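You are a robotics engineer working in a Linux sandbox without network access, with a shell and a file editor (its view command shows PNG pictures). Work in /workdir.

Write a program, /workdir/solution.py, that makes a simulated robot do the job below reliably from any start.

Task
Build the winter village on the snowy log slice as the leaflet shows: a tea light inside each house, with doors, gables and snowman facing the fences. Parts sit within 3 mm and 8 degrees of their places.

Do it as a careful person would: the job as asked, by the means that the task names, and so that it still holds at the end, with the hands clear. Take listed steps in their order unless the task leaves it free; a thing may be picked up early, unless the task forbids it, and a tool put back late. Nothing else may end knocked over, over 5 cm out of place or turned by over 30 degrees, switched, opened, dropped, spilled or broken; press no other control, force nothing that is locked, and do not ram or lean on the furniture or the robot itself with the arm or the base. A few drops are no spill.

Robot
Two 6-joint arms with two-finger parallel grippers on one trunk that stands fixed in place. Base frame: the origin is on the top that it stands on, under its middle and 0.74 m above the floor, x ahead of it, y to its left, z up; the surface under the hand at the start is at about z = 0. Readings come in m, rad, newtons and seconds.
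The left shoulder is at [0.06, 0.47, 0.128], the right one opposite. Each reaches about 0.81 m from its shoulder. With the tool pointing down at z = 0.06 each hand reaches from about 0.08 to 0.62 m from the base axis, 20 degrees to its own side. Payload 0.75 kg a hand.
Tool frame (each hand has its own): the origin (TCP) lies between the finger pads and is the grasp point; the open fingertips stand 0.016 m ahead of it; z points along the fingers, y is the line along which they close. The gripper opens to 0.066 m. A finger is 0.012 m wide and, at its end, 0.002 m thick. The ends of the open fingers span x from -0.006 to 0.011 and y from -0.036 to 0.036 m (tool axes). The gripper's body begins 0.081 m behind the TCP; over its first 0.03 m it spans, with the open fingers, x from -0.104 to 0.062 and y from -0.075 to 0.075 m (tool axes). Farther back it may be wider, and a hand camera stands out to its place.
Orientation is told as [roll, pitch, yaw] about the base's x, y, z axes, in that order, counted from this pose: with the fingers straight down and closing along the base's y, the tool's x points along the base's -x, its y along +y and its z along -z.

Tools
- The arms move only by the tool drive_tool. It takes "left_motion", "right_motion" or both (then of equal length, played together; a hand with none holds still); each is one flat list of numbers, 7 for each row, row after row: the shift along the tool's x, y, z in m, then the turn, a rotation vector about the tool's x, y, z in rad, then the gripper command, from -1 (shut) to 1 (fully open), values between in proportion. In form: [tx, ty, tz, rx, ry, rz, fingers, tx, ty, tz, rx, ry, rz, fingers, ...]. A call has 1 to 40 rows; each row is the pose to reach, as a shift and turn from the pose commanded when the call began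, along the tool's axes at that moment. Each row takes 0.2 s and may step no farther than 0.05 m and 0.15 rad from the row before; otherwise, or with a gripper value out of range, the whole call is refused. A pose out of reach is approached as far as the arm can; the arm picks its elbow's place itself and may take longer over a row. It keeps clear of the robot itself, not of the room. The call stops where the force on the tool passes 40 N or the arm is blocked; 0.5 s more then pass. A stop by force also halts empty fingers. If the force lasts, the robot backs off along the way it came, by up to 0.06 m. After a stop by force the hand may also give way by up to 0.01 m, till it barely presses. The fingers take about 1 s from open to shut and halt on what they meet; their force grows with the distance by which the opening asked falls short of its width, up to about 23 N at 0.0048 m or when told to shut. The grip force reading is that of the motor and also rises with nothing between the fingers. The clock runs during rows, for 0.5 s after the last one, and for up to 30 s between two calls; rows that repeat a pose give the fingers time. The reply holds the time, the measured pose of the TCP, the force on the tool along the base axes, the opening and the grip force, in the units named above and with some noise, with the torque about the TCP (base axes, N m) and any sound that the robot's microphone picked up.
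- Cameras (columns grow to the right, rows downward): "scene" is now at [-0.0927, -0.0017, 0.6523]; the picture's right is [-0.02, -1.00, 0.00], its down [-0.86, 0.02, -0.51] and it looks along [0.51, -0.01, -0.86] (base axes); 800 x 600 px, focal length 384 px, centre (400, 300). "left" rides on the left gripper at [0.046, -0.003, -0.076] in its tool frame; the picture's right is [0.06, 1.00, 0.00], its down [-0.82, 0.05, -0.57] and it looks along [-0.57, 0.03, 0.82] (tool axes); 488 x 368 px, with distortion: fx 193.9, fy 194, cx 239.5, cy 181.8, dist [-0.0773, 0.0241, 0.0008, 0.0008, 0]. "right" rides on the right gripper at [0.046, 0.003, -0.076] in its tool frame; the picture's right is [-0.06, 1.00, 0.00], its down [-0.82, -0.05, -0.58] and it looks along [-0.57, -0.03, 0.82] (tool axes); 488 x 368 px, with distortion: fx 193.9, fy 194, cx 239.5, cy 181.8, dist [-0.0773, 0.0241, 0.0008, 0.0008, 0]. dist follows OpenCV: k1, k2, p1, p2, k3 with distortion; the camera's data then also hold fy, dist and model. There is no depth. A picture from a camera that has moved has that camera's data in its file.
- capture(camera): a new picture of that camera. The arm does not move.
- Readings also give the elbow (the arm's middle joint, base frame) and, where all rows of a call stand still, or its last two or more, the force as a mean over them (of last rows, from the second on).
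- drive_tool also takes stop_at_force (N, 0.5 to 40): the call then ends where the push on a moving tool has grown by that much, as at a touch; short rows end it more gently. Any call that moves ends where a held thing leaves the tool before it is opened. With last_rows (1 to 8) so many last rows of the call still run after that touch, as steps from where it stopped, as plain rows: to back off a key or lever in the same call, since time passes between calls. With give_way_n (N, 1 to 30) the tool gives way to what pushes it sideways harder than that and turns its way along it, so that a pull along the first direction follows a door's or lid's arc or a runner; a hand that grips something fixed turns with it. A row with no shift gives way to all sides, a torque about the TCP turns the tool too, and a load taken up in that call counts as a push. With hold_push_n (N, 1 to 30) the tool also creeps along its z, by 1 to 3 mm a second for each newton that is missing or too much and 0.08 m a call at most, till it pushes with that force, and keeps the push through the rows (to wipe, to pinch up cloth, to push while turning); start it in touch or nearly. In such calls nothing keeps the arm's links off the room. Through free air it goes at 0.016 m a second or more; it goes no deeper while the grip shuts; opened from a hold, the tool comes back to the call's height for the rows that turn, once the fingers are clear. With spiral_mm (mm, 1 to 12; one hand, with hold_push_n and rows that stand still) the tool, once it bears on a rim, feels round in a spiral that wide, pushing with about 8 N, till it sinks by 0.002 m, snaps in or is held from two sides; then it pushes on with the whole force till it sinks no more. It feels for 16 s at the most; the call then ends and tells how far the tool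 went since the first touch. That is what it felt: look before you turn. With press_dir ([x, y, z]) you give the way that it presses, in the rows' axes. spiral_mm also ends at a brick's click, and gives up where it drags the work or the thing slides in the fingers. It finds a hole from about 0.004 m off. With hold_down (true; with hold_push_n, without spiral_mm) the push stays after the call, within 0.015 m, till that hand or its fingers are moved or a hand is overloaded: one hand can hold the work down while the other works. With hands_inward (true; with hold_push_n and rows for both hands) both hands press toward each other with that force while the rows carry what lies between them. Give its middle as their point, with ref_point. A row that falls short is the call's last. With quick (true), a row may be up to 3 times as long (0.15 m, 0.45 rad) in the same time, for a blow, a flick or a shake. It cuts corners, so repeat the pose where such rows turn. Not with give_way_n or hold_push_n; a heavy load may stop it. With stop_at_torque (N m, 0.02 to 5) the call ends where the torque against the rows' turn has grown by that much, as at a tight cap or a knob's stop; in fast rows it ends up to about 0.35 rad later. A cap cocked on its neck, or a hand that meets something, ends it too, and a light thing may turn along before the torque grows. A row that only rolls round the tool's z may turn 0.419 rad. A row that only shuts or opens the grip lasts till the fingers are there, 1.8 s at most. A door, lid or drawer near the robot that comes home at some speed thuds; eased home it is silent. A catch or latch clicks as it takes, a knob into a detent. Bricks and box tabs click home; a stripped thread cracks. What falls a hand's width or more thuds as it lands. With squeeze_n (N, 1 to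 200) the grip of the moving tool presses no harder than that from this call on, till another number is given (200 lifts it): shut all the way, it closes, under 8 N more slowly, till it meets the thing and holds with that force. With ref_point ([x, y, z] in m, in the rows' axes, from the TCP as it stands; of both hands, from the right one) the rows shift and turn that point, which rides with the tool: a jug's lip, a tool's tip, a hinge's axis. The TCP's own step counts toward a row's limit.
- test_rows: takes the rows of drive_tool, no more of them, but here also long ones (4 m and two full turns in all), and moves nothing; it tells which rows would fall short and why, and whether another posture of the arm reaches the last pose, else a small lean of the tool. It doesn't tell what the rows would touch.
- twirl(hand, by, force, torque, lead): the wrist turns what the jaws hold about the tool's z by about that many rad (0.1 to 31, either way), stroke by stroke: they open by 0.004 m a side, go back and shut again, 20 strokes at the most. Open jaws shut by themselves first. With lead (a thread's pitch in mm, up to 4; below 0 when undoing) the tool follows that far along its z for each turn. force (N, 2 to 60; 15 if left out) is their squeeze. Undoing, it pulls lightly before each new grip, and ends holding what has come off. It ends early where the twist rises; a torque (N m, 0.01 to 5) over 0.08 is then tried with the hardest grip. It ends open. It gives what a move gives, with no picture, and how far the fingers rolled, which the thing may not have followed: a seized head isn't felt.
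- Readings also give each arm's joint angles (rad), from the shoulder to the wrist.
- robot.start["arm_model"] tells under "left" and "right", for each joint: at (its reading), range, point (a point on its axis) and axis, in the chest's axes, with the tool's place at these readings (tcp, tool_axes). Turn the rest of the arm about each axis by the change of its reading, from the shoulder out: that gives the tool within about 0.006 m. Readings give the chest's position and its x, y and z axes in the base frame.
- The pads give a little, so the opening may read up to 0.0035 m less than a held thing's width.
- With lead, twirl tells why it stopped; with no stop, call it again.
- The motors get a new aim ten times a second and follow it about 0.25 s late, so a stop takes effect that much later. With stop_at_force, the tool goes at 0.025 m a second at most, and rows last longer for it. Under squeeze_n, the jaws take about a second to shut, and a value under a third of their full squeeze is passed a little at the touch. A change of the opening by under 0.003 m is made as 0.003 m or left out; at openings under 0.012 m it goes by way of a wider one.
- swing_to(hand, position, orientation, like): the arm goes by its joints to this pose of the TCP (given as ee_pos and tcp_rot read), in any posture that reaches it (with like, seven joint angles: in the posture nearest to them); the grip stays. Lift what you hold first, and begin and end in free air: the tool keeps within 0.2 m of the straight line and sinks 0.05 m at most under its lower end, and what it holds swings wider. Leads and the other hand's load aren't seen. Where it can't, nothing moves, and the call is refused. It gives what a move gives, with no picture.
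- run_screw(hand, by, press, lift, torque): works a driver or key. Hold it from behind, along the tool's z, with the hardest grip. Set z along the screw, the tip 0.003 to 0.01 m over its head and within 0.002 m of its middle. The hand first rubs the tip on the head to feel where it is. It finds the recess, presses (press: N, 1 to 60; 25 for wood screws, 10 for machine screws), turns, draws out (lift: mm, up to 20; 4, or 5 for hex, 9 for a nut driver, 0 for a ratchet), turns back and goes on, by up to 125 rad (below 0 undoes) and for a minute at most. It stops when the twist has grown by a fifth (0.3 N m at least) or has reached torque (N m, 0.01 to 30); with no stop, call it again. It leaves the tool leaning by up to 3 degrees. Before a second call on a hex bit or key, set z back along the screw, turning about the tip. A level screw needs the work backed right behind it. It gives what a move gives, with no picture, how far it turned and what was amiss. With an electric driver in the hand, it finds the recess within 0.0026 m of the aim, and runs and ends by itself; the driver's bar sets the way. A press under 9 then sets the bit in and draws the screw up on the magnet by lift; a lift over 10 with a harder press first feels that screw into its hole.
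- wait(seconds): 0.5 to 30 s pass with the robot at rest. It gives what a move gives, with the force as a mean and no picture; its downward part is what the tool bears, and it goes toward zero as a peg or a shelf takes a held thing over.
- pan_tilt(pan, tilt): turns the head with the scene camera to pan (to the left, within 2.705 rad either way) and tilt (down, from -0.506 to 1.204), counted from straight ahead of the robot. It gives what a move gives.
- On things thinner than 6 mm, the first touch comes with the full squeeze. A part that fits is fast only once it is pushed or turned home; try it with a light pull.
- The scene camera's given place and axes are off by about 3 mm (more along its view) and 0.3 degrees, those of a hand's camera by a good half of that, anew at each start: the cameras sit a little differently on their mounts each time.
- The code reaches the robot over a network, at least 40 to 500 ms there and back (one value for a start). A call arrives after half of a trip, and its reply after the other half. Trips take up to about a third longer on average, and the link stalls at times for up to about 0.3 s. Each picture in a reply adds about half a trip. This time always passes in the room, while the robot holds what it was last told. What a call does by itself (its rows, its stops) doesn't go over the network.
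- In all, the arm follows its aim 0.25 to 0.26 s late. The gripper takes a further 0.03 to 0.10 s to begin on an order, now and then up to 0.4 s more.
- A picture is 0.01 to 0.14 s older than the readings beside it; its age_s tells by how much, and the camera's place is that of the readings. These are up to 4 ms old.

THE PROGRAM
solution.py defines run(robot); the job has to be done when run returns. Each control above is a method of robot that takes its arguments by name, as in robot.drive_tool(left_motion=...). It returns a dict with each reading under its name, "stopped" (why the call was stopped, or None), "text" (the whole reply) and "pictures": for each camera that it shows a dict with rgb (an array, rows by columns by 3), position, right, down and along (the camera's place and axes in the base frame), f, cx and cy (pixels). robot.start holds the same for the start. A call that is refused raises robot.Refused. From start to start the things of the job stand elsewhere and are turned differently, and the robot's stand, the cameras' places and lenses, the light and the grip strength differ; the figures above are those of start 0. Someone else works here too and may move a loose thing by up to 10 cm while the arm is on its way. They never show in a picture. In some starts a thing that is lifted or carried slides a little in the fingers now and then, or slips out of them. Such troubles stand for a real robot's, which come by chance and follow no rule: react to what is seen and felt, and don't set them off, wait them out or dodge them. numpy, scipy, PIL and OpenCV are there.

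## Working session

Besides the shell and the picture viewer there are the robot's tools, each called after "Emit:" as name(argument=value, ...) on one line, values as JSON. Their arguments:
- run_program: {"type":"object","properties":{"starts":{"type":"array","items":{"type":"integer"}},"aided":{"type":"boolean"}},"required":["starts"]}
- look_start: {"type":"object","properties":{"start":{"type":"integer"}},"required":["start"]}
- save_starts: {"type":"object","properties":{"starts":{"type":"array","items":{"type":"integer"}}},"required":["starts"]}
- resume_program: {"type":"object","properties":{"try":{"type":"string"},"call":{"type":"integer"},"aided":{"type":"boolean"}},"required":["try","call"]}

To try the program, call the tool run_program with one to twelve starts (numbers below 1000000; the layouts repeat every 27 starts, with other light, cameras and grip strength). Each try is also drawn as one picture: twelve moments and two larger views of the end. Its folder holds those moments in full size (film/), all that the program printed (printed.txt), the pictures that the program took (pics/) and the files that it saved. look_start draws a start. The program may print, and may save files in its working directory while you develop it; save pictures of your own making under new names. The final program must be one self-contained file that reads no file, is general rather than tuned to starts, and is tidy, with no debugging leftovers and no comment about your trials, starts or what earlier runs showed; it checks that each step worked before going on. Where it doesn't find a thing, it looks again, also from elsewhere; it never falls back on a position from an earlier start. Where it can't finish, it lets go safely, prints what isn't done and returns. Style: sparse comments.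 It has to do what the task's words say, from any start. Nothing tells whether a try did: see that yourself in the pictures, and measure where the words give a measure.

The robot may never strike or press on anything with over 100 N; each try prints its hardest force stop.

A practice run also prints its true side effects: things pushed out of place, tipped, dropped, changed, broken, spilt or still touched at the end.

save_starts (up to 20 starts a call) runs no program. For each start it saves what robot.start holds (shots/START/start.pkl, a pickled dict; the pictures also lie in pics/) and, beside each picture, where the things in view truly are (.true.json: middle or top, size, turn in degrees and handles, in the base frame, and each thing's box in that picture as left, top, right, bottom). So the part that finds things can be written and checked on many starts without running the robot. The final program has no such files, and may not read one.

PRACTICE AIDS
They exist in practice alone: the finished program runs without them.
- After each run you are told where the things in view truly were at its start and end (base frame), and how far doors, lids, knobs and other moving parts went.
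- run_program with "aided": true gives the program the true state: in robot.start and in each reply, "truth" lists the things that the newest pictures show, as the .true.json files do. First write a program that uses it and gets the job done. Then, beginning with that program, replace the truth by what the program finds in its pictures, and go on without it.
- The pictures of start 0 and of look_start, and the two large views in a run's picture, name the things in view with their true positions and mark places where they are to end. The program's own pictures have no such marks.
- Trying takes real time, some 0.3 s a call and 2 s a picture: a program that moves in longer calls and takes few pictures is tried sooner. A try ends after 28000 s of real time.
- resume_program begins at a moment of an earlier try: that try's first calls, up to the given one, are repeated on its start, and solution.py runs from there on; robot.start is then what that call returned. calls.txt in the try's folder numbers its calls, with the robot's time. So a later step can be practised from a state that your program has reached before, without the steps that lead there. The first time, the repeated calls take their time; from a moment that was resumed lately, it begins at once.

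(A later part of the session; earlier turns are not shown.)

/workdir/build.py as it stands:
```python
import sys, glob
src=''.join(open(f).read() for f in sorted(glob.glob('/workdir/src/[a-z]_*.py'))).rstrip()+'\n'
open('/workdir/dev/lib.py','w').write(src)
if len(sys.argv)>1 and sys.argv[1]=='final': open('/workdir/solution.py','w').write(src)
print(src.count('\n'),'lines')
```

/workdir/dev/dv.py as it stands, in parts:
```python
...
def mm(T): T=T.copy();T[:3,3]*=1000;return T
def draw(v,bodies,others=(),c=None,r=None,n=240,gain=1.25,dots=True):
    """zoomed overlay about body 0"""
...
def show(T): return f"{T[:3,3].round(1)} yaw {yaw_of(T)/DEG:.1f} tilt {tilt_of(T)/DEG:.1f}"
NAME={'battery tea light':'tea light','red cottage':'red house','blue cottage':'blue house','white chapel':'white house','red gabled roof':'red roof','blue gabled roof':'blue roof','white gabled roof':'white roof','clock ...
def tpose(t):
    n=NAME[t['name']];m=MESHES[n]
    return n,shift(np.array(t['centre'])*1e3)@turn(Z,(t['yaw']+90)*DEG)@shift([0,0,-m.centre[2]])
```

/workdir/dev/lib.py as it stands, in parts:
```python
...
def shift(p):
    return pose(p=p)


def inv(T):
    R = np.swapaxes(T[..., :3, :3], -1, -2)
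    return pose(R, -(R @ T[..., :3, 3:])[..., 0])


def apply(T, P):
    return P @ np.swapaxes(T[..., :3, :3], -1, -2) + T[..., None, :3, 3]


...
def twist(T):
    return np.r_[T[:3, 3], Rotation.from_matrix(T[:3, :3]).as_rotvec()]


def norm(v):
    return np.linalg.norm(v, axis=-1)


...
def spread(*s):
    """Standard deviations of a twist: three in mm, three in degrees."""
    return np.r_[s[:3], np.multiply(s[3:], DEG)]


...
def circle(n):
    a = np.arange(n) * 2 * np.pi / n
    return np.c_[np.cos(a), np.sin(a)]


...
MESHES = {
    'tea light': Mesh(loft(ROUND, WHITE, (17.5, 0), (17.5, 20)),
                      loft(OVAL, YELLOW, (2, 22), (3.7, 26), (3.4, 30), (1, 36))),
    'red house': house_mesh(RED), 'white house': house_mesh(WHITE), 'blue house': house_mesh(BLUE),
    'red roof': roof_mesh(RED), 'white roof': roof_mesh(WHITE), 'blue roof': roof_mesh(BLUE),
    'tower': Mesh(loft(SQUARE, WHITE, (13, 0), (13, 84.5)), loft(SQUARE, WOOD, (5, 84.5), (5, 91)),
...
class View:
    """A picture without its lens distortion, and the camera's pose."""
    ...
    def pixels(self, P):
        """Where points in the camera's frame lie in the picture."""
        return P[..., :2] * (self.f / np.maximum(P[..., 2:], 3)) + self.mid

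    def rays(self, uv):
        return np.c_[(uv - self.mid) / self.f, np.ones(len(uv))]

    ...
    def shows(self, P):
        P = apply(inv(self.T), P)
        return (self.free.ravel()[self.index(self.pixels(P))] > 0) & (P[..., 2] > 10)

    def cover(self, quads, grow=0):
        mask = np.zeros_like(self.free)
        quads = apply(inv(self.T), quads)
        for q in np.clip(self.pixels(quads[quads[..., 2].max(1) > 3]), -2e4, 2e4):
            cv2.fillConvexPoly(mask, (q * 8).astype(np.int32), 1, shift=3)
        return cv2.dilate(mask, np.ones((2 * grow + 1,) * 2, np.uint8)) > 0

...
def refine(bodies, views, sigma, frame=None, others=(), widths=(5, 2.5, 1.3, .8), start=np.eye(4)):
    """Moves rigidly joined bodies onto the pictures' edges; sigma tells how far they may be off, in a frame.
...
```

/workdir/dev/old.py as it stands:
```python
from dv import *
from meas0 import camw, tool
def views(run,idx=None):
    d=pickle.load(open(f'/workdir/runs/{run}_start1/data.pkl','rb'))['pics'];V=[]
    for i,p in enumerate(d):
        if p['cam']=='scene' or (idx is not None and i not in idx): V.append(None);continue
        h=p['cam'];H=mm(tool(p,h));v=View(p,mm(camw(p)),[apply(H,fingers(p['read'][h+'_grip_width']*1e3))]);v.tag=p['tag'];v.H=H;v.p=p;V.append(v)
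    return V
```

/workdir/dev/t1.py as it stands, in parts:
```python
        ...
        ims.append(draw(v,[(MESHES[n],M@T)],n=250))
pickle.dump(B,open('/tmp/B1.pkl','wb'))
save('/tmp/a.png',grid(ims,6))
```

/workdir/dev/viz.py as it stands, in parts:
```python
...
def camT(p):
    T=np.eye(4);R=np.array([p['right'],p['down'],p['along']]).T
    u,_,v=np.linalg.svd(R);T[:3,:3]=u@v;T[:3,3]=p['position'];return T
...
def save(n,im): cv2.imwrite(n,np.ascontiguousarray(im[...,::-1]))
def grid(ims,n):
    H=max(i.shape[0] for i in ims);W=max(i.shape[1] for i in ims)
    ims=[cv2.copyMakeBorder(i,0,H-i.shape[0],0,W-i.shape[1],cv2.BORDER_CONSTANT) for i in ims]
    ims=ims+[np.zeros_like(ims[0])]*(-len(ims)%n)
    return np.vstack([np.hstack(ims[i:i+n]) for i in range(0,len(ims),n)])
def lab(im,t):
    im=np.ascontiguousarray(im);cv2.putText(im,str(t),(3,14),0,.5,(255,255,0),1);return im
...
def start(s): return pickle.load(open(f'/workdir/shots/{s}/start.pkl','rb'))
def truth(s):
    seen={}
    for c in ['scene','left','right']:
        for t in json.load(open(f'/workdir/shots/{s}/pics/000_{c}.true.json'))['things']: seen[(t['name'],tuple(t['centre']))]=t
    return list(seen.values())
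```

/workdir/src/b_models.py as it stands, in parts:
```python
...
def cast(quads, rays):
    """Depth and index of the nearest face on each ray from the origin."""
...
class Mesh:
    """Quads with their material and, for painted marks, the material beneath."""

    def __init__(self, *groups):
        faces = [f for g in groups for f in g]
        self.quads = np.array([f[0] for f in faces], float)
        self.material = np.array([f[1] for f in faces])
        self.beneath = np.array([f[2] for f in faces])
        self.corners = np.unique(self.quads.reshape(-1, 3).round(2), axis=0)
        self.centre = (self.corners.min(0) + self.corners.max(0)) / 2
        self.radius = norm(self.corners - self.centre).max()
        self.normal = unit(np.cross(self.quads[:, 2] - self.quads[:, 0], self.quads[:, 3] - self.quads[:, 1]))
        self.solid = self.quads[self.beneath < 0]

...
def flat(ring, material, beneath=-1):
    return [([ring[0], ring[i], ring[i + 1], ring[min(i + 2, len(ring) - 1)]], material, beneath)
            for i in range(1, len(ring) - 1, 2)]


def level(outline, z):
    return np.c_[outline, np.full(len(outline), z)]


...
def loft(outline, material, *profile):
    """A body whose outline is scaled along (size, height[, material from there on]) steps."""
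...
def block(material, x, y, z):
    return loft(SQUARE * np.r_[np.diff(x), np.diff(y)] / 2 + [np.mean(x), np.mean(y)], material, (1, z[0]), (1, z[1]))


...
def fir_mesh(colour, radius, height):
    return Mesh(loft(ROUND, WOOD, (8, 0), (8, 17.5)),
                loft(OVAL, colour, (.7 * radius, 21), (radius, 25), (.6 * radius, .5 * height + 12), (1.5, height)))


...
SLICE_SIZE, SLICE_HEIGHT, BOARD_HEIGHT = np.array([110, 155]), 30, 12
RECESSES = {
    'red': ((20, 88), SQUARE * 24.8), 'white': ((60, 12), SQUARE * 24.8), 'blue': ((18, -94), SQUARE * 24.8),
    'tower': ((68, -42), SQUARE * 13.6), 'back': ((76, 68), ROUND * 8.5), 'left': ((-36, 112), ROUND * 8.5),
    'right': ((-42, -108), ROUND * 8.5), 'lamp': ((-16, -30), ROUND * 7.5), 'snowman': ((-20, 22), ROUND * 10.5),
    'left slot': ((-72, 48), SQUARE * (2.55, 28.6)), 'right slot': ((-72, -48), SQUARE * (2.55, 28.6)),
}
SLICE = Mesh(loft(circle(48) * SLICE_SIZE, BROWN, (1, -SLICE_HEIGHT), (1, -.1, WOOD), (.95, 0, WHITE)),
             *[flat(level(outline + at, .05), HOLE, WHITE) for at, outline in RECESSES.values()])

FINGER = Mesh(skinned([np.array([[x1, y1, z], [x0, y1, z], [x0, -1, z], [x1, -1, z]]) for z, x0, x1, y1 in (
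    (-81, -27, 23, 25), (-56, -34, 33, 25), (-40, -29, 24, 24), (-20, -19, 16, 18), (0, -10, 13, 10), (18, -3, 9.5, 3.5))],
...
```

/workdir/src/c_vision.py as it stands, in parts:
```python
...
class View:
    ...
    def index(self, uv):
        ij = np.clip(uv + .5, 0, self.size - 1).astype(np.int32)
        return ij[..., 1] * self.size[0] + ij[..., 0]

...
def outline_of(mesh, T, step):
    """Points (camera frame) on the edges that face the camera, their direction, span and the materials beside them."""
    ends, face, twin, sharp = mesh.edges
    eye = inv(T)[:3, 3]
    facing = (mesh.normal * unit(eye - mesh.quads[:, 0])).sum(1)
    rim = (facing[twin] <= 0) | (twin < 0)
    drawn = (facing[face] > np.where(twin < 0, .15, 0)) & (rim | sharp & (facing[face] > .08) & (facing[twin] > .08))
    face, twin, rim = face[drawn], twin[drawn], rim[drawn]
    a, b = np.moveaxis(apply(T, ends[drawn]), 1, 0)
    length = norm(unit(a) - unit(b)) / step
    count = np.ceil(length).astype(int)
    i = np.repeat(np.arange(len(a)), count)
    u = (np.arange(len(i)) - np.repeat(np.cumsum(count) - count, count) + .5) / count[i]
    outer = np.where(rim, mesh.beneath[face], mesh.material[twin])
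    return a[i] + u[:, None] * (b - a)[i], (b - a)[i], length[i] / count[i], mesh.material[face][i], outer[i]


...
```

View /tmp/a.png

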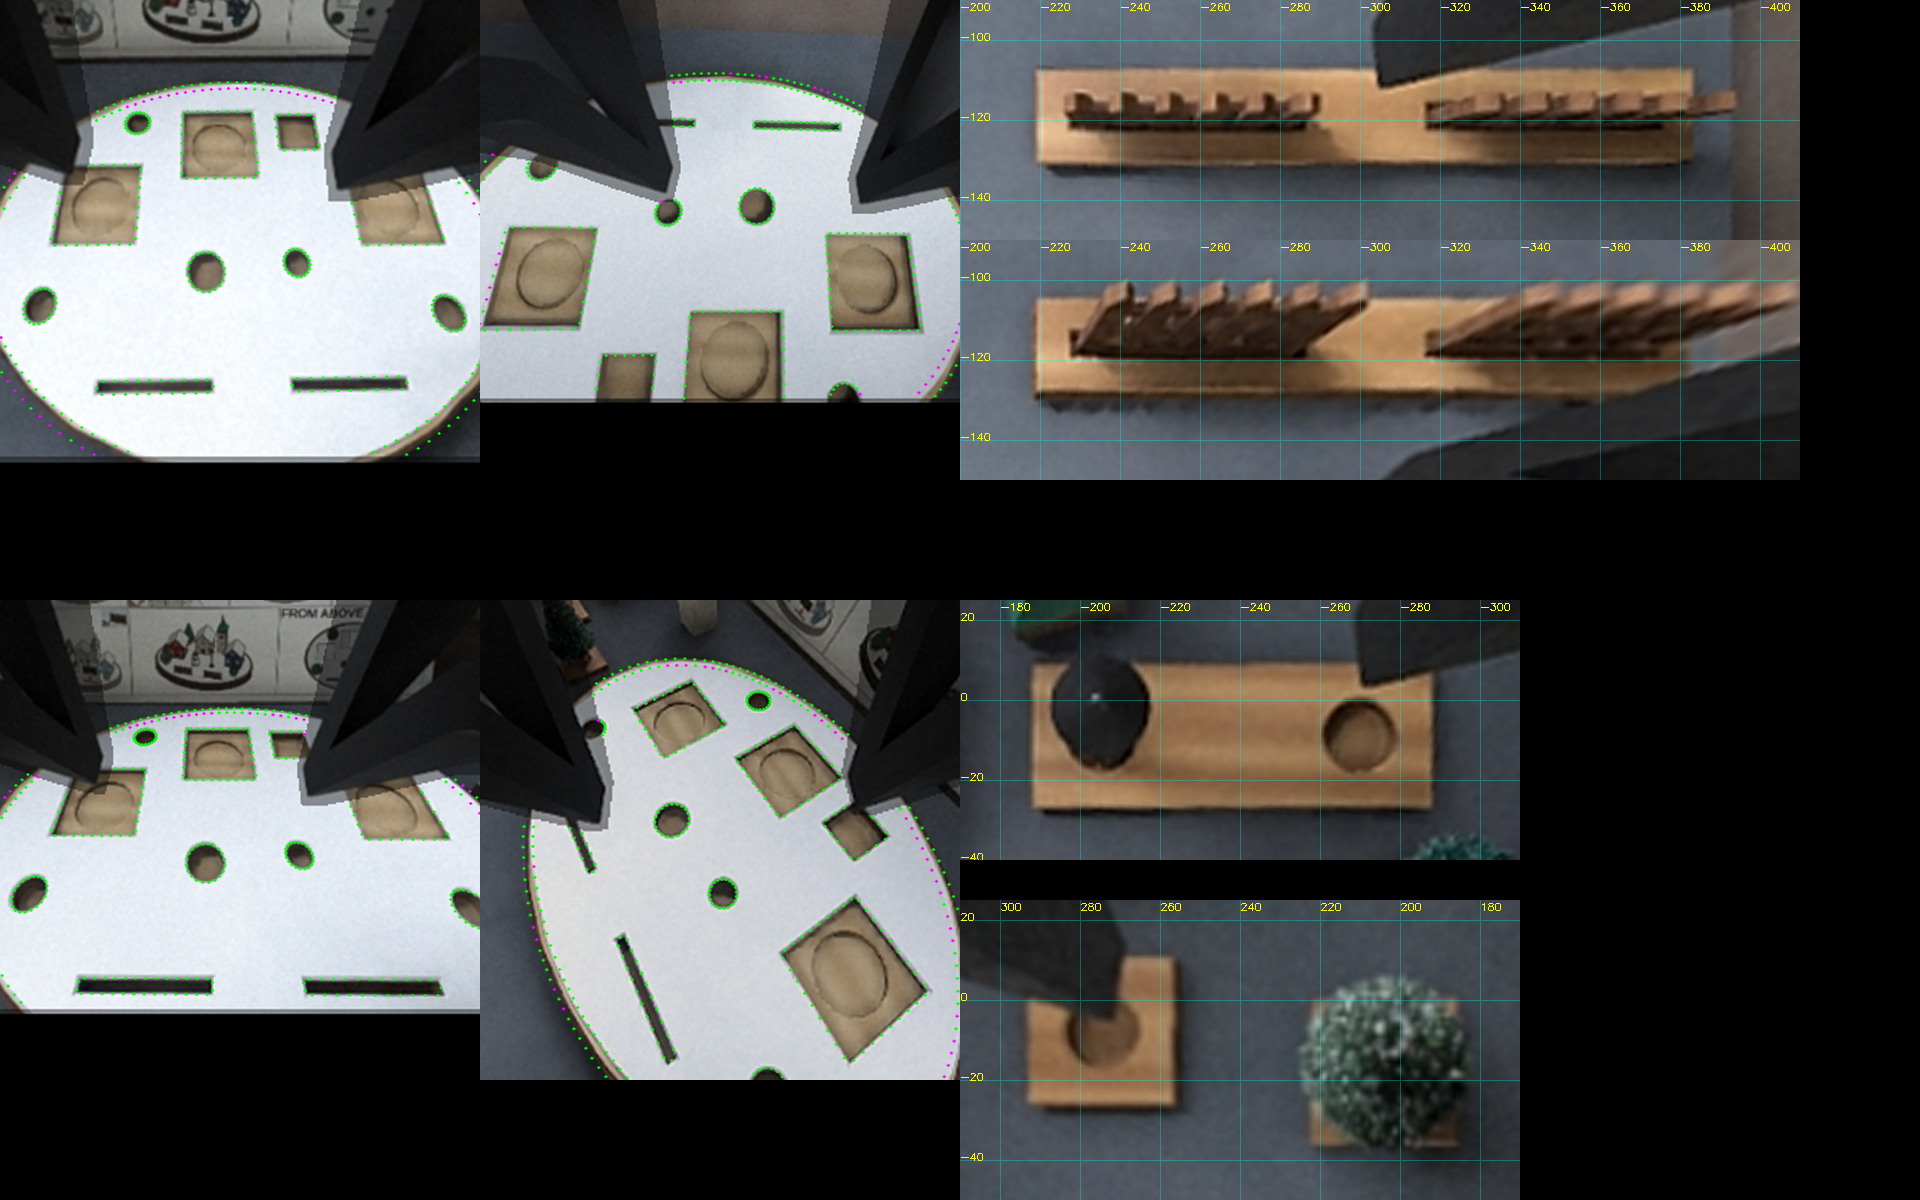

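```bash
cd /workdir/dev && cat > t3.py <<'E'
from old import *
V6=[v for v in views('006') if v and v.tag=='slice']
HO=Mesh(*[flat(level(o + at, .05), HOLE, WHITE) for at, o in RECESSES.values()]);HO.radius=200
S=shift([329,1,42]);M,_=refine([(HO,S)],V6,spread(3,3,2,1,1,2));S=M@S;print(show(S))
N=48;E=circle(N)*SLICE_SIZE
def radii(v,T):
    k=np.arange(.85,1.1,.002);P=np.concatenate([level(E*a,0) for a in k]);W=apply(T,P)
    uv=v.pixels(apply(inv(v.T),W)).reshape(len(k),N,2).astype(np.float32);ok=v.shows(W).reshape(len(k),N).all(0)
    g=cv2.remap(v.grey,uv,None,cv2.INTER_CUBIC)[...,2];d=g[:-2]-g[2:]
    wh=np.percentile(g[:20],70,axis=0);d=d*(g[1:-1]>.45*wh)
    return np.where(ok,k[1:-1][d.argmax(0)],np.nan)
R=[]
for v in V6:
    M,_=refine([(HO,S)],[v],spread(3,3,2,1,1,2));R.append(radii(v,M@S))
R=np.array(R);r=np.nanmedian(R,0);np.set_printoptions(precision=3);print(r,np.nanmedian(abs(R-r),0))
F=np.fft.rfft(r)/N*2;print([(i,round(abs(f),4),round(np.angle(f),2)) for i,f in enumerate(F[:14])])
for s in (0,2,5,9,14,26):
    p=start(s)['pictures']['scene'];v=View(p,mm(camT(p)));T=shift([330,0 if s!=26 else -9,42]);M,_=refine([(HO,T)],[v],spread(5,5,3,.3,.3,1),widths=(3,2,1.3,.8));print(s,show(M@T),(radii(v,M@T)-r)[::3])
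E
python t3.py
```

```text
[329.4   1.4  41.6] yaw -0.0 tilt 0.2
[0.999 0.998 0.993 0.994 0.986 0.976 0.989 0.982 0.979 0.972 0.984 0.978 0.97  0.956 0.95  0.96  0.966 0.96  0.962 0.957 0.954 0.954 0.95  0.942 0.95  0.959 0.966 0.958
 0.962 0.966 0.946 0.948 0.942 0.948 0.954 0.958 0.958 0.978 0.976 0.976 0.972 0.976 0.986 0.992 0.994 0.998 1.004 1.   ] [0.001 0.008 0.006 0.004 0.004 0.004 0.009 0.002 0.003 0.002 0.002 0.002 0.002 0.001 0.002 0.001 0.002 0.002 0.    0.001 0.002 0.    0.006 0.002 0.    0.005 0.002 0.011
 0.008 0.003 0.002 0.008 0.001 0.002 0.    0.002 0.002 0.003 0.002 0.002 0.002 0.008 0.002 0.002 0.002 0.002 0.004 0.002]
[(0, np.float64(1.9408), np.float64(0.0)), (1, np.float64(0.0219), np.float64(-0.08)), (2, np.float64(0.0065), np.float64(0.25)), (3, np.float64(0.003), np.float64(1.85)), (4, np.float64(0.0014), np.float64(-1.11)), (5, np.float64(0.0059), np.float64(0.78)), (6, np.float64(0.0026), np.float64(-2.44)), (7, np.float64(0.0014), np.float64(-3.08)), (8, np.float64(0.0004), np.float64(1.9)), (9, np.float64(0.0021), np.float64(-0.48)), (10, np.float64(0.0015), np.float64(-1.72)), (11, np.float64(0.0032), np.float64(2.26)), (12, np.float64(0.0012), np.float64(3.0)), (13, np.float64(0.0012), np.float64(0.73))]
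0 [328.4  -2.2  40.5] yaw 0.1 tilt 0.0 [ 0.009  0.002  0.015  0.006 -0.002  0.014  0.     0.004  0.036  0.014  0.028  0.036  0.022  0.002  0.01   0.   ]
2 [331.9   4.9  41.6] yaw 0.6 tilt 0.1 [-0.005  0.004  0.011  0.006  0.     0.012  0.002  0.006  0.026  0.02   0.028  0.036  0.026  0.004  0.004  0.002]
5 [332.3   0.1  41.3] yaw 0.5 tilt 0.0 [-0.003 -0.004  0.013  0.004  0.002  0.012  0.     0.01   0.03   0.018  0.028  0.034  0.024  0.002  0.    -0.054]
9 [330.2  -0.1  39.5] yaw 0.1 tilt 0.0 [ 0.003  0.004  0.011  0.008 -0.002  0.012  0.006  0.008  0.024  0.03   0.024  0.034  0.024  0.002  0.006  0.004]
14 [332.3   5.9  41.2] yaw 0.1 tilt 0.0 [ 0.001  0.     0.013  0.008 -0.002  0.01   0.     0.008  0.028  0.024  0.032  0.034  0.022 -0.004  0.    -0.028]
26 [326.3  -7.9  42.7] yaw 0.0 tilt 0.0 [0.003 0.008 0.017 0.012 0.    0.012 0.006 0.016 0.032 0.024 0.028 0.038 0.03  0.004 0.002 0.006]
```

```bash
cd /workdir/src && python - <<'E'
s=open('b_models.py').read()
a=s.index("SLICE = Mesh(");b=s.index("FINGER = Mesh(")
s=s[:a]+'''SNOW = circle(36) * SLICE_SIZE * (.97 + .022 * circle(36)[:, :1])
SLICE = Mesh(loft(circle(36) * SLICE_SIZE, BROWN, (1, -SLICE_HEIGHT), (1, -.05, WOOD)), flat(level(SNOW, 0), WHITE, WOOD), trust=.03)
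HOLES = Mesh(*[flat(level(outline + at, .05), HOLE, WHITE) for at, outline in RECESSES.values()])

# The board's frame is on the table, under the middle of the slice's place.
BOARD_X, BOARD_Y = (-170, 150), (-400, 400)
RACKS = (((-132, -108), (-382, -218)), ((-28, 8), (-288, -188)), ((-38, -2), (187, 223)), ((-28, 8), (257, 293)))
BOARD_MESH = Mesh(block(BOARD, BOARD_X, BOARD_Y, (0, BOARD_HEIGHT)), *[block(WOOD, *r, (BOARD_HEIGHT, 19)) for r in RACKS])

'''+s[b:]
s=s.replace('''    def __init__(self, *groups):
        faces''','''    def __init__(self, *groups, trust=1.):
        self.trust = trust
        faces''')
s=s.replace("(.6 * radius, .5 * height + 12), (1.5, height)))","(.6 * radius, .5 * height + 12), (1.5, height)), trust=.5)")
open('b_models.py','w').write(s)
s=open('c_vision.py').read()
s=s.replace("length[i] / count[i], mesh.material","mesh.trust * length[i] / count[i], mesh.material")
open('c_vision.py','w').write(s)
E
cd .. && python build.py && cd dev && cat > t4.py <<'E'
from old import *
ims=[]
for s in range(0,27):
    p=start(s)['pictures']['scene'];v=View(p,mm(camT(p)));tr=truth(s);c=np.array([t for t in tr if 'slice' in t['name']][0]['centre'])*1e3
    T=shift([c[0],c[1],42]);bs=[(HOLES,T),(SLICE,T),(BOARD_MESH,T@shift([0,0,-42]))]
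    M,_=refine(bs,[v],spread(3,3,5,.3,.3,.3),frame=v.T,widths=(3,2,1.3,.8));v.T=inv(M)@v.T
    M2,_=refine(bs[2:],[v],spread(5,5,.01,.01,.01,1),widths=(2,1.3,.8))
    def col(P):
        return np.median(v.rgb.reshape(-1,3)[v.index(v.pixels(apply(inv(v.T),P+[c[0],c[1],0])))],0)
    g=lambda x0,x1,y0,y1,z:np.array([[x,y,z] for x in np.linspace(x0,x1,10) for y in np.linspace(y0,y1,30)])
    b=col(g(-160,140,-390,390,12));t=col(g(-260,-180,-300,300,0));w=col(g(-80,-30,-80,80,42))
    print(s,twist(M2)[:2],b,t,w,t/b)
    if s in(0,3,7,9,14,20): ims.append(draw(v,[(m,M2@T) for m,T in bs],c=[320,0,12],r=520,n=900,gain=1)[250:680])
save('/tmp/a.png',grid(ims,2))
E
python t4.py
```

```text
436 lines
0 [0.65 0.17] [ 97. 104. 107.] [142.  130.5 120. ] [241. 244. 245.] [1.46 1.25 1.12]
1 [ 0.64 -0.48] [105. 112. 120.] [142.5 129.  122. ] [254. 248. 244.] [1.36 1.15 1.02]
2 [0.94 0.39] [103. 110. 117.] [152. 138. 130.] [255. 255. 255.] [1.48 1.25 1.11]
3 [0.9  0.35] [ 93.  101.  108.5] [143. 135. 127.] [248. 254. 254.] [1.54 1.34 1.17]
4 [0.96 0.23] [107.  115.5 125.5] [152. 142. 135.] [247. 254. 255.] [1.42 1.23 1.08]
5 [0.94 0.48] [110.  119.  126.5] [152. 141. 132.] [246. 253. 255.] [1.38 1.18 1.04]
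6 [0.61 0.1 ] [ 97. 104. 111.] [131. 120. 111.] [228. 231. 230.] [1.35 1.15 1.  ]
7 [1.11 0.74] [106.5 113.  119.5] [159.  144.5 135.5] [255. 255. 255.] [1.49 1.28 1.13]
8 [1.22 0.35] [104. 110. 115.] [157. 142. 134.] [255. 254. 255.] [1.51 1.29 1.17]
9 [0.91 0.49] [114.  120.5 132. ] [156. 142. 135.] [255. 255. 255.] [1.37 1.18 1.02]
10 [0.82 0.15] [112. 117. 122.] [158. 139. 128.] [255. 255. 255.] [1.41 1.19 1.05]
11 [0.82 0.38] [113. 125. 139.] [148.  140.5 136. ] [255. 255. 255.] [1.31 1.12 0.98]
12 [1.09 0.46] [105.  112.  117.5] [150.  136.5 128. ] [255. 255. 255.] [1.43 1.22 1.09]
13 [0.93 0.21] [121. 130. 144.] [165.  149.5 145. ] [255. 255. 255.] [1.36 1.15 1.01]
14 [0.86 0.14] [111. 119. 126.] [148. 135. 125.] [255. 255. 255.] [1.33 1.13 0.99]
15 [0.77 0.25] [ 84.  93. 103.] [115. 106. 103.] [223. 223. 227.] [1.37 1.14 1.  ]
16 [0.86 0.41] [ 99.  107.5 117. ] [138. 129. 123.] [240. 243. 246.] [1.39 1.2  1.05]
17 [1.12 0.36] [100.5 105.  112. ] [137.5 125.  118. ] [248. 252. 255.] [1.37 1.19 1.05]
18 [0.92 0.41] [ 97. 105. 113.] [125. 113. 107.] [237. 240. 250.] [1.29 1.08 0.95]
19 [0.75 0.12] [ 96.  101.  109.5] [130. 115. 111.] [230. 227. 237.] [1.35 1.14 1.01]
20 [1.06 0.32] [103. 109. 114.] [157.5 143.5 134. ] [255. 255. 255.] [1.53 1.32 1.18]
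21 [0.79 0.33] [115.  118.  121.5] [168.5 150.  136. ] [255. 255. 255.] [1.47 1.27 1.12]
22 [0.88 0.24] [ 98. 104. 111.] [143.  129.  121.5] [242. 239. 236.] [1.46 1.24 1.09]
23 [0.92 0.15] [ 97.  100.5 105.5] [143. 128. 117.] [236. 232. 229.] [1.47 1.27 1.11]
24 [1.05 0.22] [86.  92.  98.5] [120. 109. 103.] [235. 235. 233.] [1.4  1.18 1.05]
25 [1.01 0.29] [115.  125.5 136. ] [156. 147. 140.] [255. 255. 255.] [1.36 1.17 1.03]
26 [0.89 0.32] [ 99.5 103.5 111. ] [139.  126.5 121. ] [249. 248. 247.] [1.4  1.22 1.09]
```

View /tmp/a.png

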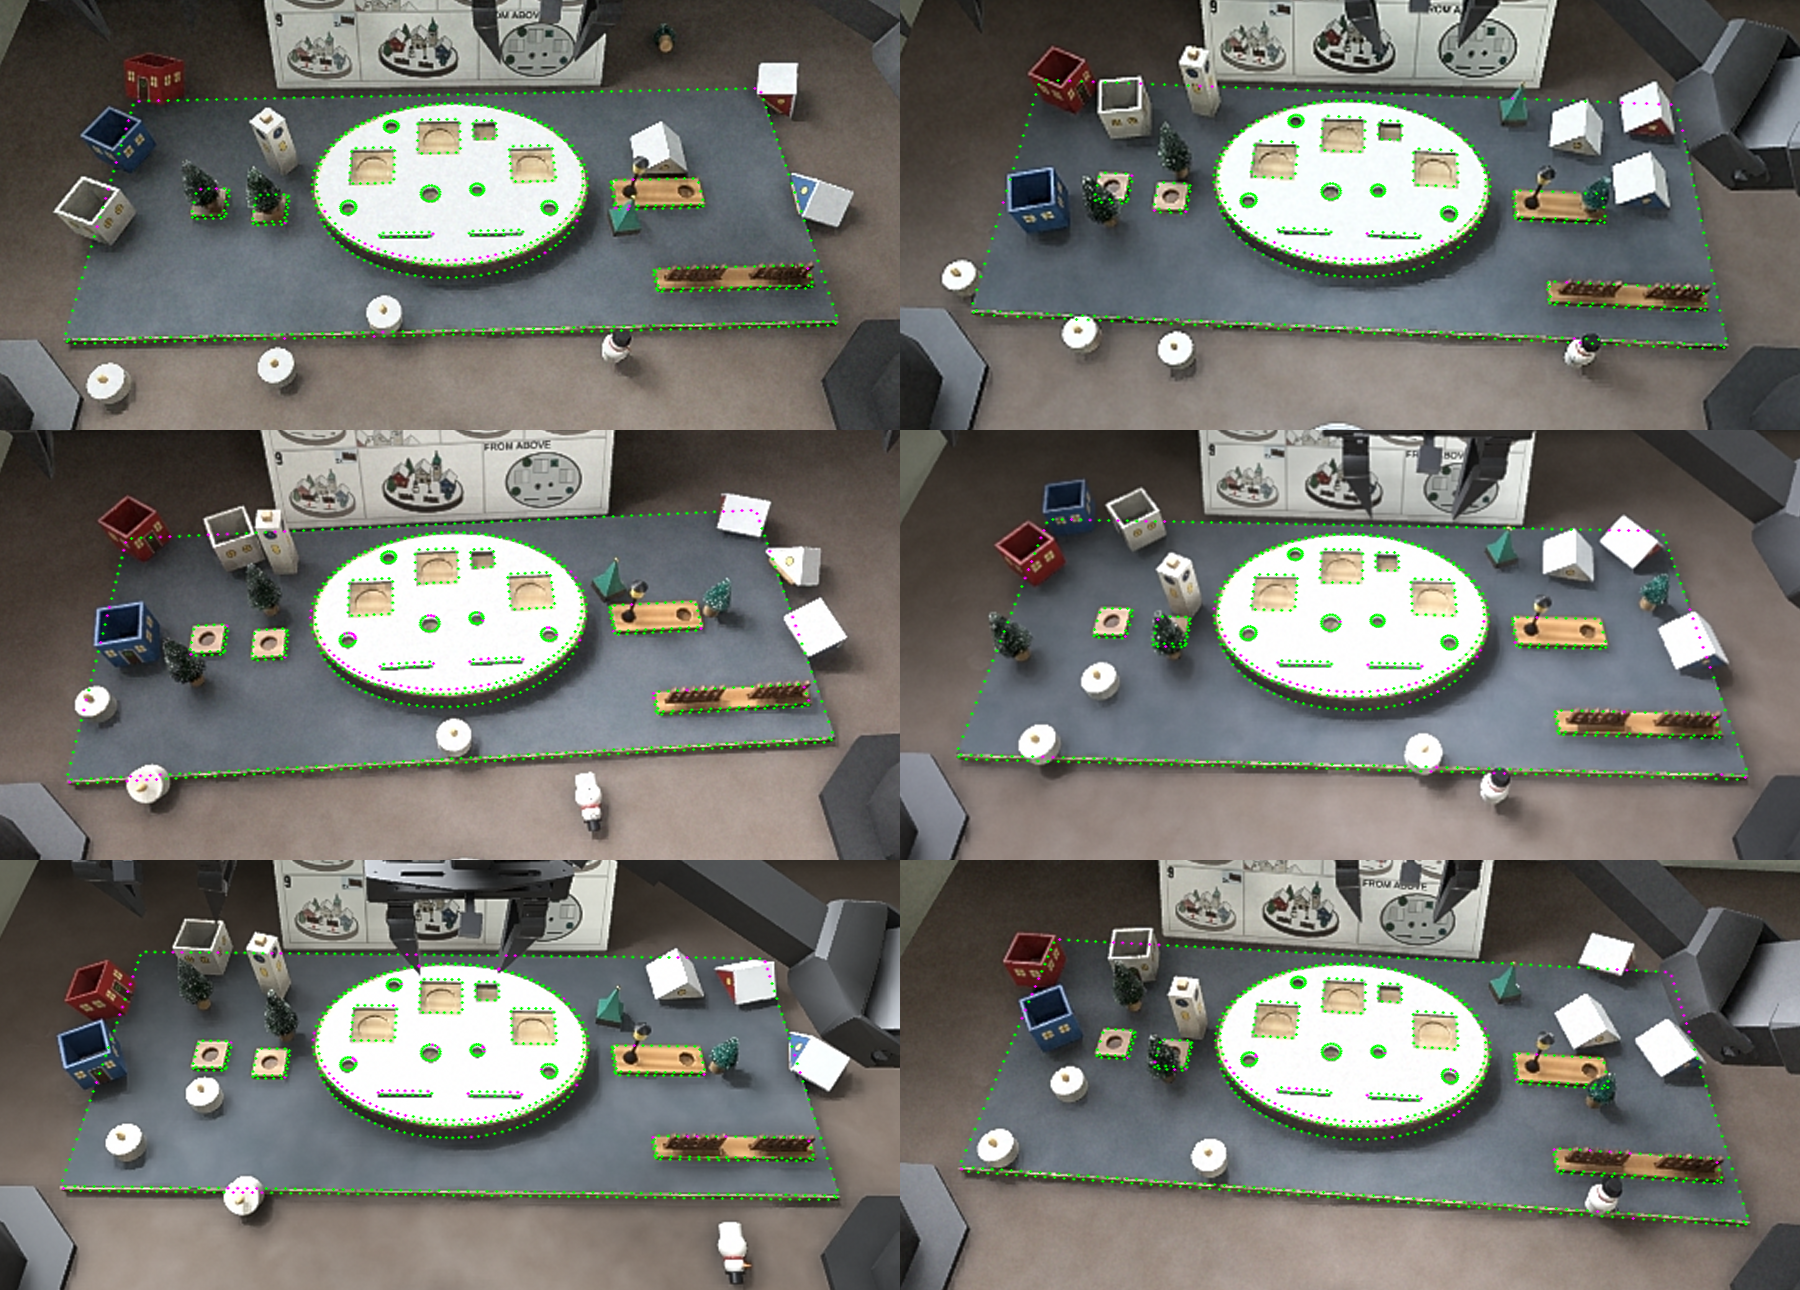

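```bash
cd /workdir/dev && cat > t5.py <<'E'
from old import *
data=[]
def gather(v,bodies,ground,tag):
    # gain
    S=ground[0][1];gx,gy=np.meshgrid(np.arange(-160,145,8.),np.arange(-390,395,8.));P=np.c_[gx.ravel(),gy.ravel(),np.full(gx.size,-30.)]
    P=P[(norm(P[:,:2]/(SLICE_SIZE+35))>1)];P=apply(S,P);P=P[v.shows(P)]
    if len(P)<50: return
    gain=np.median(v.rgb.reshape(-1,3)[v.index(v.pixels(apply(inv(v.T),P)))],0)/[100,107,115]
    lab_=np.full(v.free.shape,-1);nz=np.zeros(v.free.shape);dep=np.full(v.free.shape,np.inf);who=np.full(v.free.shape,-1)
    for k,(m,T) in enumerate(bodies+ground):
        q=apply(T,m.quads);ij=np.argwhere(v.cover(q)&(v.free>0))
        if not len(ij): continue
        qc=apply(inv(v.T),q)
        for ch in np.array_split(ij,1+len(ij)//20000):
            d,f=cast(qc,v.rays(ch[:,::-1].astype(float)));ok=d<dep[ch[:,0],ch[:,1]];i,j=ch[ok].T
            dep[i,j]=d[ok];lab_[i,j]=m.material[f[ok]];nz[i,j]=(m.normal@T[2,:3])[f[ok]];who[i,j]=k
    K=np.ones((3,3),np.uint8);l8=(lab_+1).astype(np.uint8);pure=(cv2.erode(l8,K)==cv2.dilate(l8,K))&(lab_>=0)
    for m in np.unique(lab_[pure]):
      for gr in (0,1):
        ij=np.argwhere(pure&(lab_==m)&((who>=len(bodies))==gr))
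        if not len(ij): continue
        ij=ij[np.random.permutation(len(ij))[:300]];i,j=ij.T
        data.append(np.c_[v.rgb[i,j],np.tile(gain,(len(i),1)),np.full(len(i),m),nz[i,j],np.full(len(i),tag),np.full(len(i),gr)])
TAB=Mesh(block(TABLE,(-250,230),(-340,340),(-5,0)));TAB=Mesh(block(TABLE,(-250,-170),(-340,340),(-5,0)),block(TABLE,(-60,300),(400,470),(-5,0)),block(TABLE,(150,300),(230,400),(-5,0)),block(TABLE,(150,300),(-440,-230),(-5,0)))
def ground(T): B=T@shift([0,0,-42]);return [(HOLES,T),(SLICE,T),(BOARD_MESH,B),(TAB,B)]
for s in range(0,31):
    p=start(s)['pictures']['scene'];v=View(p,mm(camT(p)));tr=truth(s);c=np.array([t for t in tr if 'slice' in t['name']][0]['centre'])*1e3
    T=shift([c[0],c[1],42]);bs=ground(T)
    M,_=refine(bs[:3],[v],spread(3,3,5,.3,.3,.3),frame=v.T,widths=(3,2,1.3,.8));v.T=inv(M)@v.T
    B=[tpose(t) for t in tr if t['name'] in NAME and t['tilt']==0];B=[(MESHES[n],T) for n,T in B]+[(MESHES['lamp'],shift([c[0]-10,c[1]-205,12])),(MESHES['fence'],shift([c[0]-120,c[1]-345,12]))]
    gather(v,B,bs,s)
B=[(MESHES[n],T) for n,T in pickle.load(open('/tmp/B1.pkl','rb'))];B[14]=(B[14][0],shift([210.5,-255,12]));B.append((B[14][0],shift([210.5,-345,12])))
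g=ground(shift([329.4,1.4,41.6]))
for v in views('007',range(71))+views('006'):
    if v and v.tag!='leaf' : 
        Bv=[(m,refine([(m,T)],[v],spread(2,2,1,.3,.3,1),widths=(2,1),others=g)[0]@T) for m,T in B];gather(v,Bv,g,100)
D=np.concatenate(data);np.save('/tmp/col.npy',D)
E
time python t5.py; cat > t6.py <<'E'
from dv import *
D=np.load('/tmp/col.npy');names='BOARD TABLE WHITE RED BLUE YELLOW BLACK BROWN WOOD HOLE FIR TEAL GREEN ORANGE DOOR'.split()
c=np.log(D[:,:3]/D[:,3:6]+20);F=np.c_[c.mean(1),c[:,0]-c[:,2],c[:,1]-(c[:,0]+c[:,2])/2]
print('gains',np.percentile(D[D[:,8]==100,3],[0,10,50,90,100]))
ims=[]
for m,n in enumerate(names):
    for h in (0,1):
        k=(D[:,6]==m)&((D[:,8]==100)==h)
        if k.sum(): print(n,h,k.sum(),*[np.percentile(F[k,i],[5,25,50,75,95]) for i in range(3)])
    k=np.flatnonzero(D[:,6]==m);k=k[np.random.permutation(len(k))[:3000]]
    im=np.full((240,480,3),40,np.uint8)
    for x0,(a,b) in ((0,(F[k,1]*100+120,(5.9-F[k,0])*80)),(240,(F[k,1]*100+120,120-F[k,2]*200))):
        im[np.clip(b,0,239).astype(int),np.clip(a,0,239).astype(int)+x0]=np.clip(D[k,:3]/D[k,3:6]*1.3+40,0,255)
        im[::4,x0+120]=90
    im[120,240::4]=90;im[int((5.9-np.log(127))*80),:240:4]=90
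    ims.append(lab(im,n))
save('/tmp/a.png',grid(ims,3))
E
python t6.py
```

```text
gains [0.49 0.59 0.79 1.06 1.22]
BOARD 0 9300 [4.38 4.74 4.88 4.98 5.1 ] [-0.18 -0.16 -0.15 -0.12 -0.04] [-0.02 -0.01 -0.01 -0.    0.01]
BOARD 1 26100 [4.23 4.69 4.83 4.95 5.13] [-0.24 -0.18 -0.15 -0.12 -0.05] [-0.04 -0.02 -0.01  0.    0.02]
TABLE 0 9300 [4.12 4.47 4.98 5.1  5.2 ] [0.05 0.1  0.12 0.14 0.2 ] [-0.03 -0.02 -0.02 -0.01  0.01]
TABLE 1 24913 [4.12 4.45 4.84 5.09 5.25] [0.01 0.09 0.13 0.16 0.23] [-0.04 -0.03 -0.02 -0.    0.02]
WHITE 0 18600 [4.74 5.52 5.63 5.67 5.73] [-0.08 -0.04 -0.02  0.02  0.11] [-0.02 -0.01 -0.    0.    0.03]
WHITE 1 44449 [4.7  5.3  5.64 5.83 6.04] [-0.1  -0.05 -0.01  0.03  0.11] [-0.02 -0.01  0.    0.01  0.03]
RED 0 6166 [3.42 3.73 3.95 4.12 4.95] [0.35 0.74 0.84 0.93 1.11] [-0.52 -0.42 -0.38 -0.33 -0.19]
RED 1 10639 [3.52 3.92 4.15 4.47 4.92] [0.46 0.72 0.86 0.96 1.08] [-0.51 -0.44 -0.39 -0.34 -0.24]
BLUE 0 8713 [3.56 3.84 4.06 4.3  5.02] [-0.91 -0.68 -0.62 -0.56 -0.32] [-0.06 -0.03 -0.01  0.01  0.04]
BLUE 1 11094 [3.81 4.22 4.5  4.74 5.01] [-0.88 -0.79 -0.72 -0.6  -0.32] [-0.07 -0.02 -0.    0.02  0.04]
YELLOW 0 697 [4.43 4.77 4.98 5.14 5.42] [0.23 0.37 0.44 0.55 0.72] [0.05 0.07 0.1  0.15 0.2 ]
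YELLOW 1 9897 [4.42 4.73 4.94 5.22 5.6 ] [0.26 0.46 0.56 0.69 0.82] [0.07 0.11 0.15 0.2  0.24]
BLACK 0 1214 [3.8  4.03 4.21 4.53 5.09] [-0.1  -0.07 -0.01  0.15  0.4 ] [-0.05 -0.03 -0.02 -0.01  0.02]
BLACK 1 10222 [3.62 3.93 4.16 4.36 5.08] [-0.13 -0.08 -0.02  0.09  0.38] [-0.07 -0.04 -0.02 -0.    0.03]
BROWN 0 17602 [3.87 4.14 4.26 4.35 4.7 ] [0.04 0.11 0.21 0.48 0.7 ] [-0.06 -0.04 -0.03 -0.02 -0.  ]
BROWN 1 25085 [3.69 3.96 4.21 4.58 4.86] [-0.05  0.18  0.27  0.41  0.54] [-0.07 -0.05 -0.03 -0.02  0.01]
WOOD 0 10174 [4.11 4.65 5.14 5.3  5.52] [0.14 0.34 0.47 0.54 0.63] [-0.03  0.01  0.03  0.04  0.06]
WOOD 1 31323 [4.11 4.6  5.04 5.26 5.54] [0.04 0.32 0.45 0.55 0.65] [-0.03  0.    0.03  0.04  0.07]
HOLE 0 9300 [4.56 5.15 5.33 5.43 5.51] [0.1  0.22 0.26 0.29 0.35] [-0.01  0.02  0.03  0.04  0.05]
HOLE 1 16017 [4.29 4.92 5.31 5.49 5.68] [-0.    0.17  0.28  0.33  0.4 ] [-0.03  0.01  0.02  0.04  0.05]
FIR 0 9173 [3.36 3.75 4.03 4.31 4.68] [-0.11 -0.07 -0.05 -0.02  0.05] [0.04 0.07 0.1  0.15 0.22]
FIR 1 12724 [3.27 3.68 4.02 4.35 4.89] [-0.17 -0.1  -0.06 -0.    0.11] [0.03 0.09 0.13 0.19 0.27]
TEAL 0 3319 [3.94 4.24 4.46 4.69 5.05] [-0.75 -0.53 -0.43 -0.33 -0.2 ] [0.11 0.19 0.25 0.31 0.43]
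TEAL 1 7127 [3.51 4.11 4.43 4.72 5.14] [-0.82 -0.6  -0.47 -0.34 -0.18] [0.12 0.2  0.27 0.34 0.45]
GREEN 0 3239 [4.41 4.55 4.71 4.95 5.06] [-0.58 -0.52 -0.44 -0.37 -0.27] [0.23 0.28 0.31 0.34 0.39]
GREEN 1 8811 [4.27 4.42 4.58 5.02 5.14] [-0.63 -0.57 -0.41 -0.26 -0.15] [0.21 0.26 0.3  0.35 0.4 ]
ORANGE 1 47 [5.   5.22 5.36 5.42 5.54] [-0.09  0.3   0.57  0.7   0.8 ] [-0.04 -0.02 -0.    0.02  0.04]
DOOR 0 258 [3.67 3.79 3.86 3.97 4.29] [0.19 0.26 0.33 0.38 0.45] [-0.08 -0.04  0.04  0.14  0.22]
DOOR 1 2040 [3.62 3.87 4.   4.18 4.48] [0.1  0.2  0.27 0.34 0.46] [-0.1  -0.05  0.02  0.18  0.32]
real	0m10.997s
user	0m20.331s
sys	0m0.479s
```

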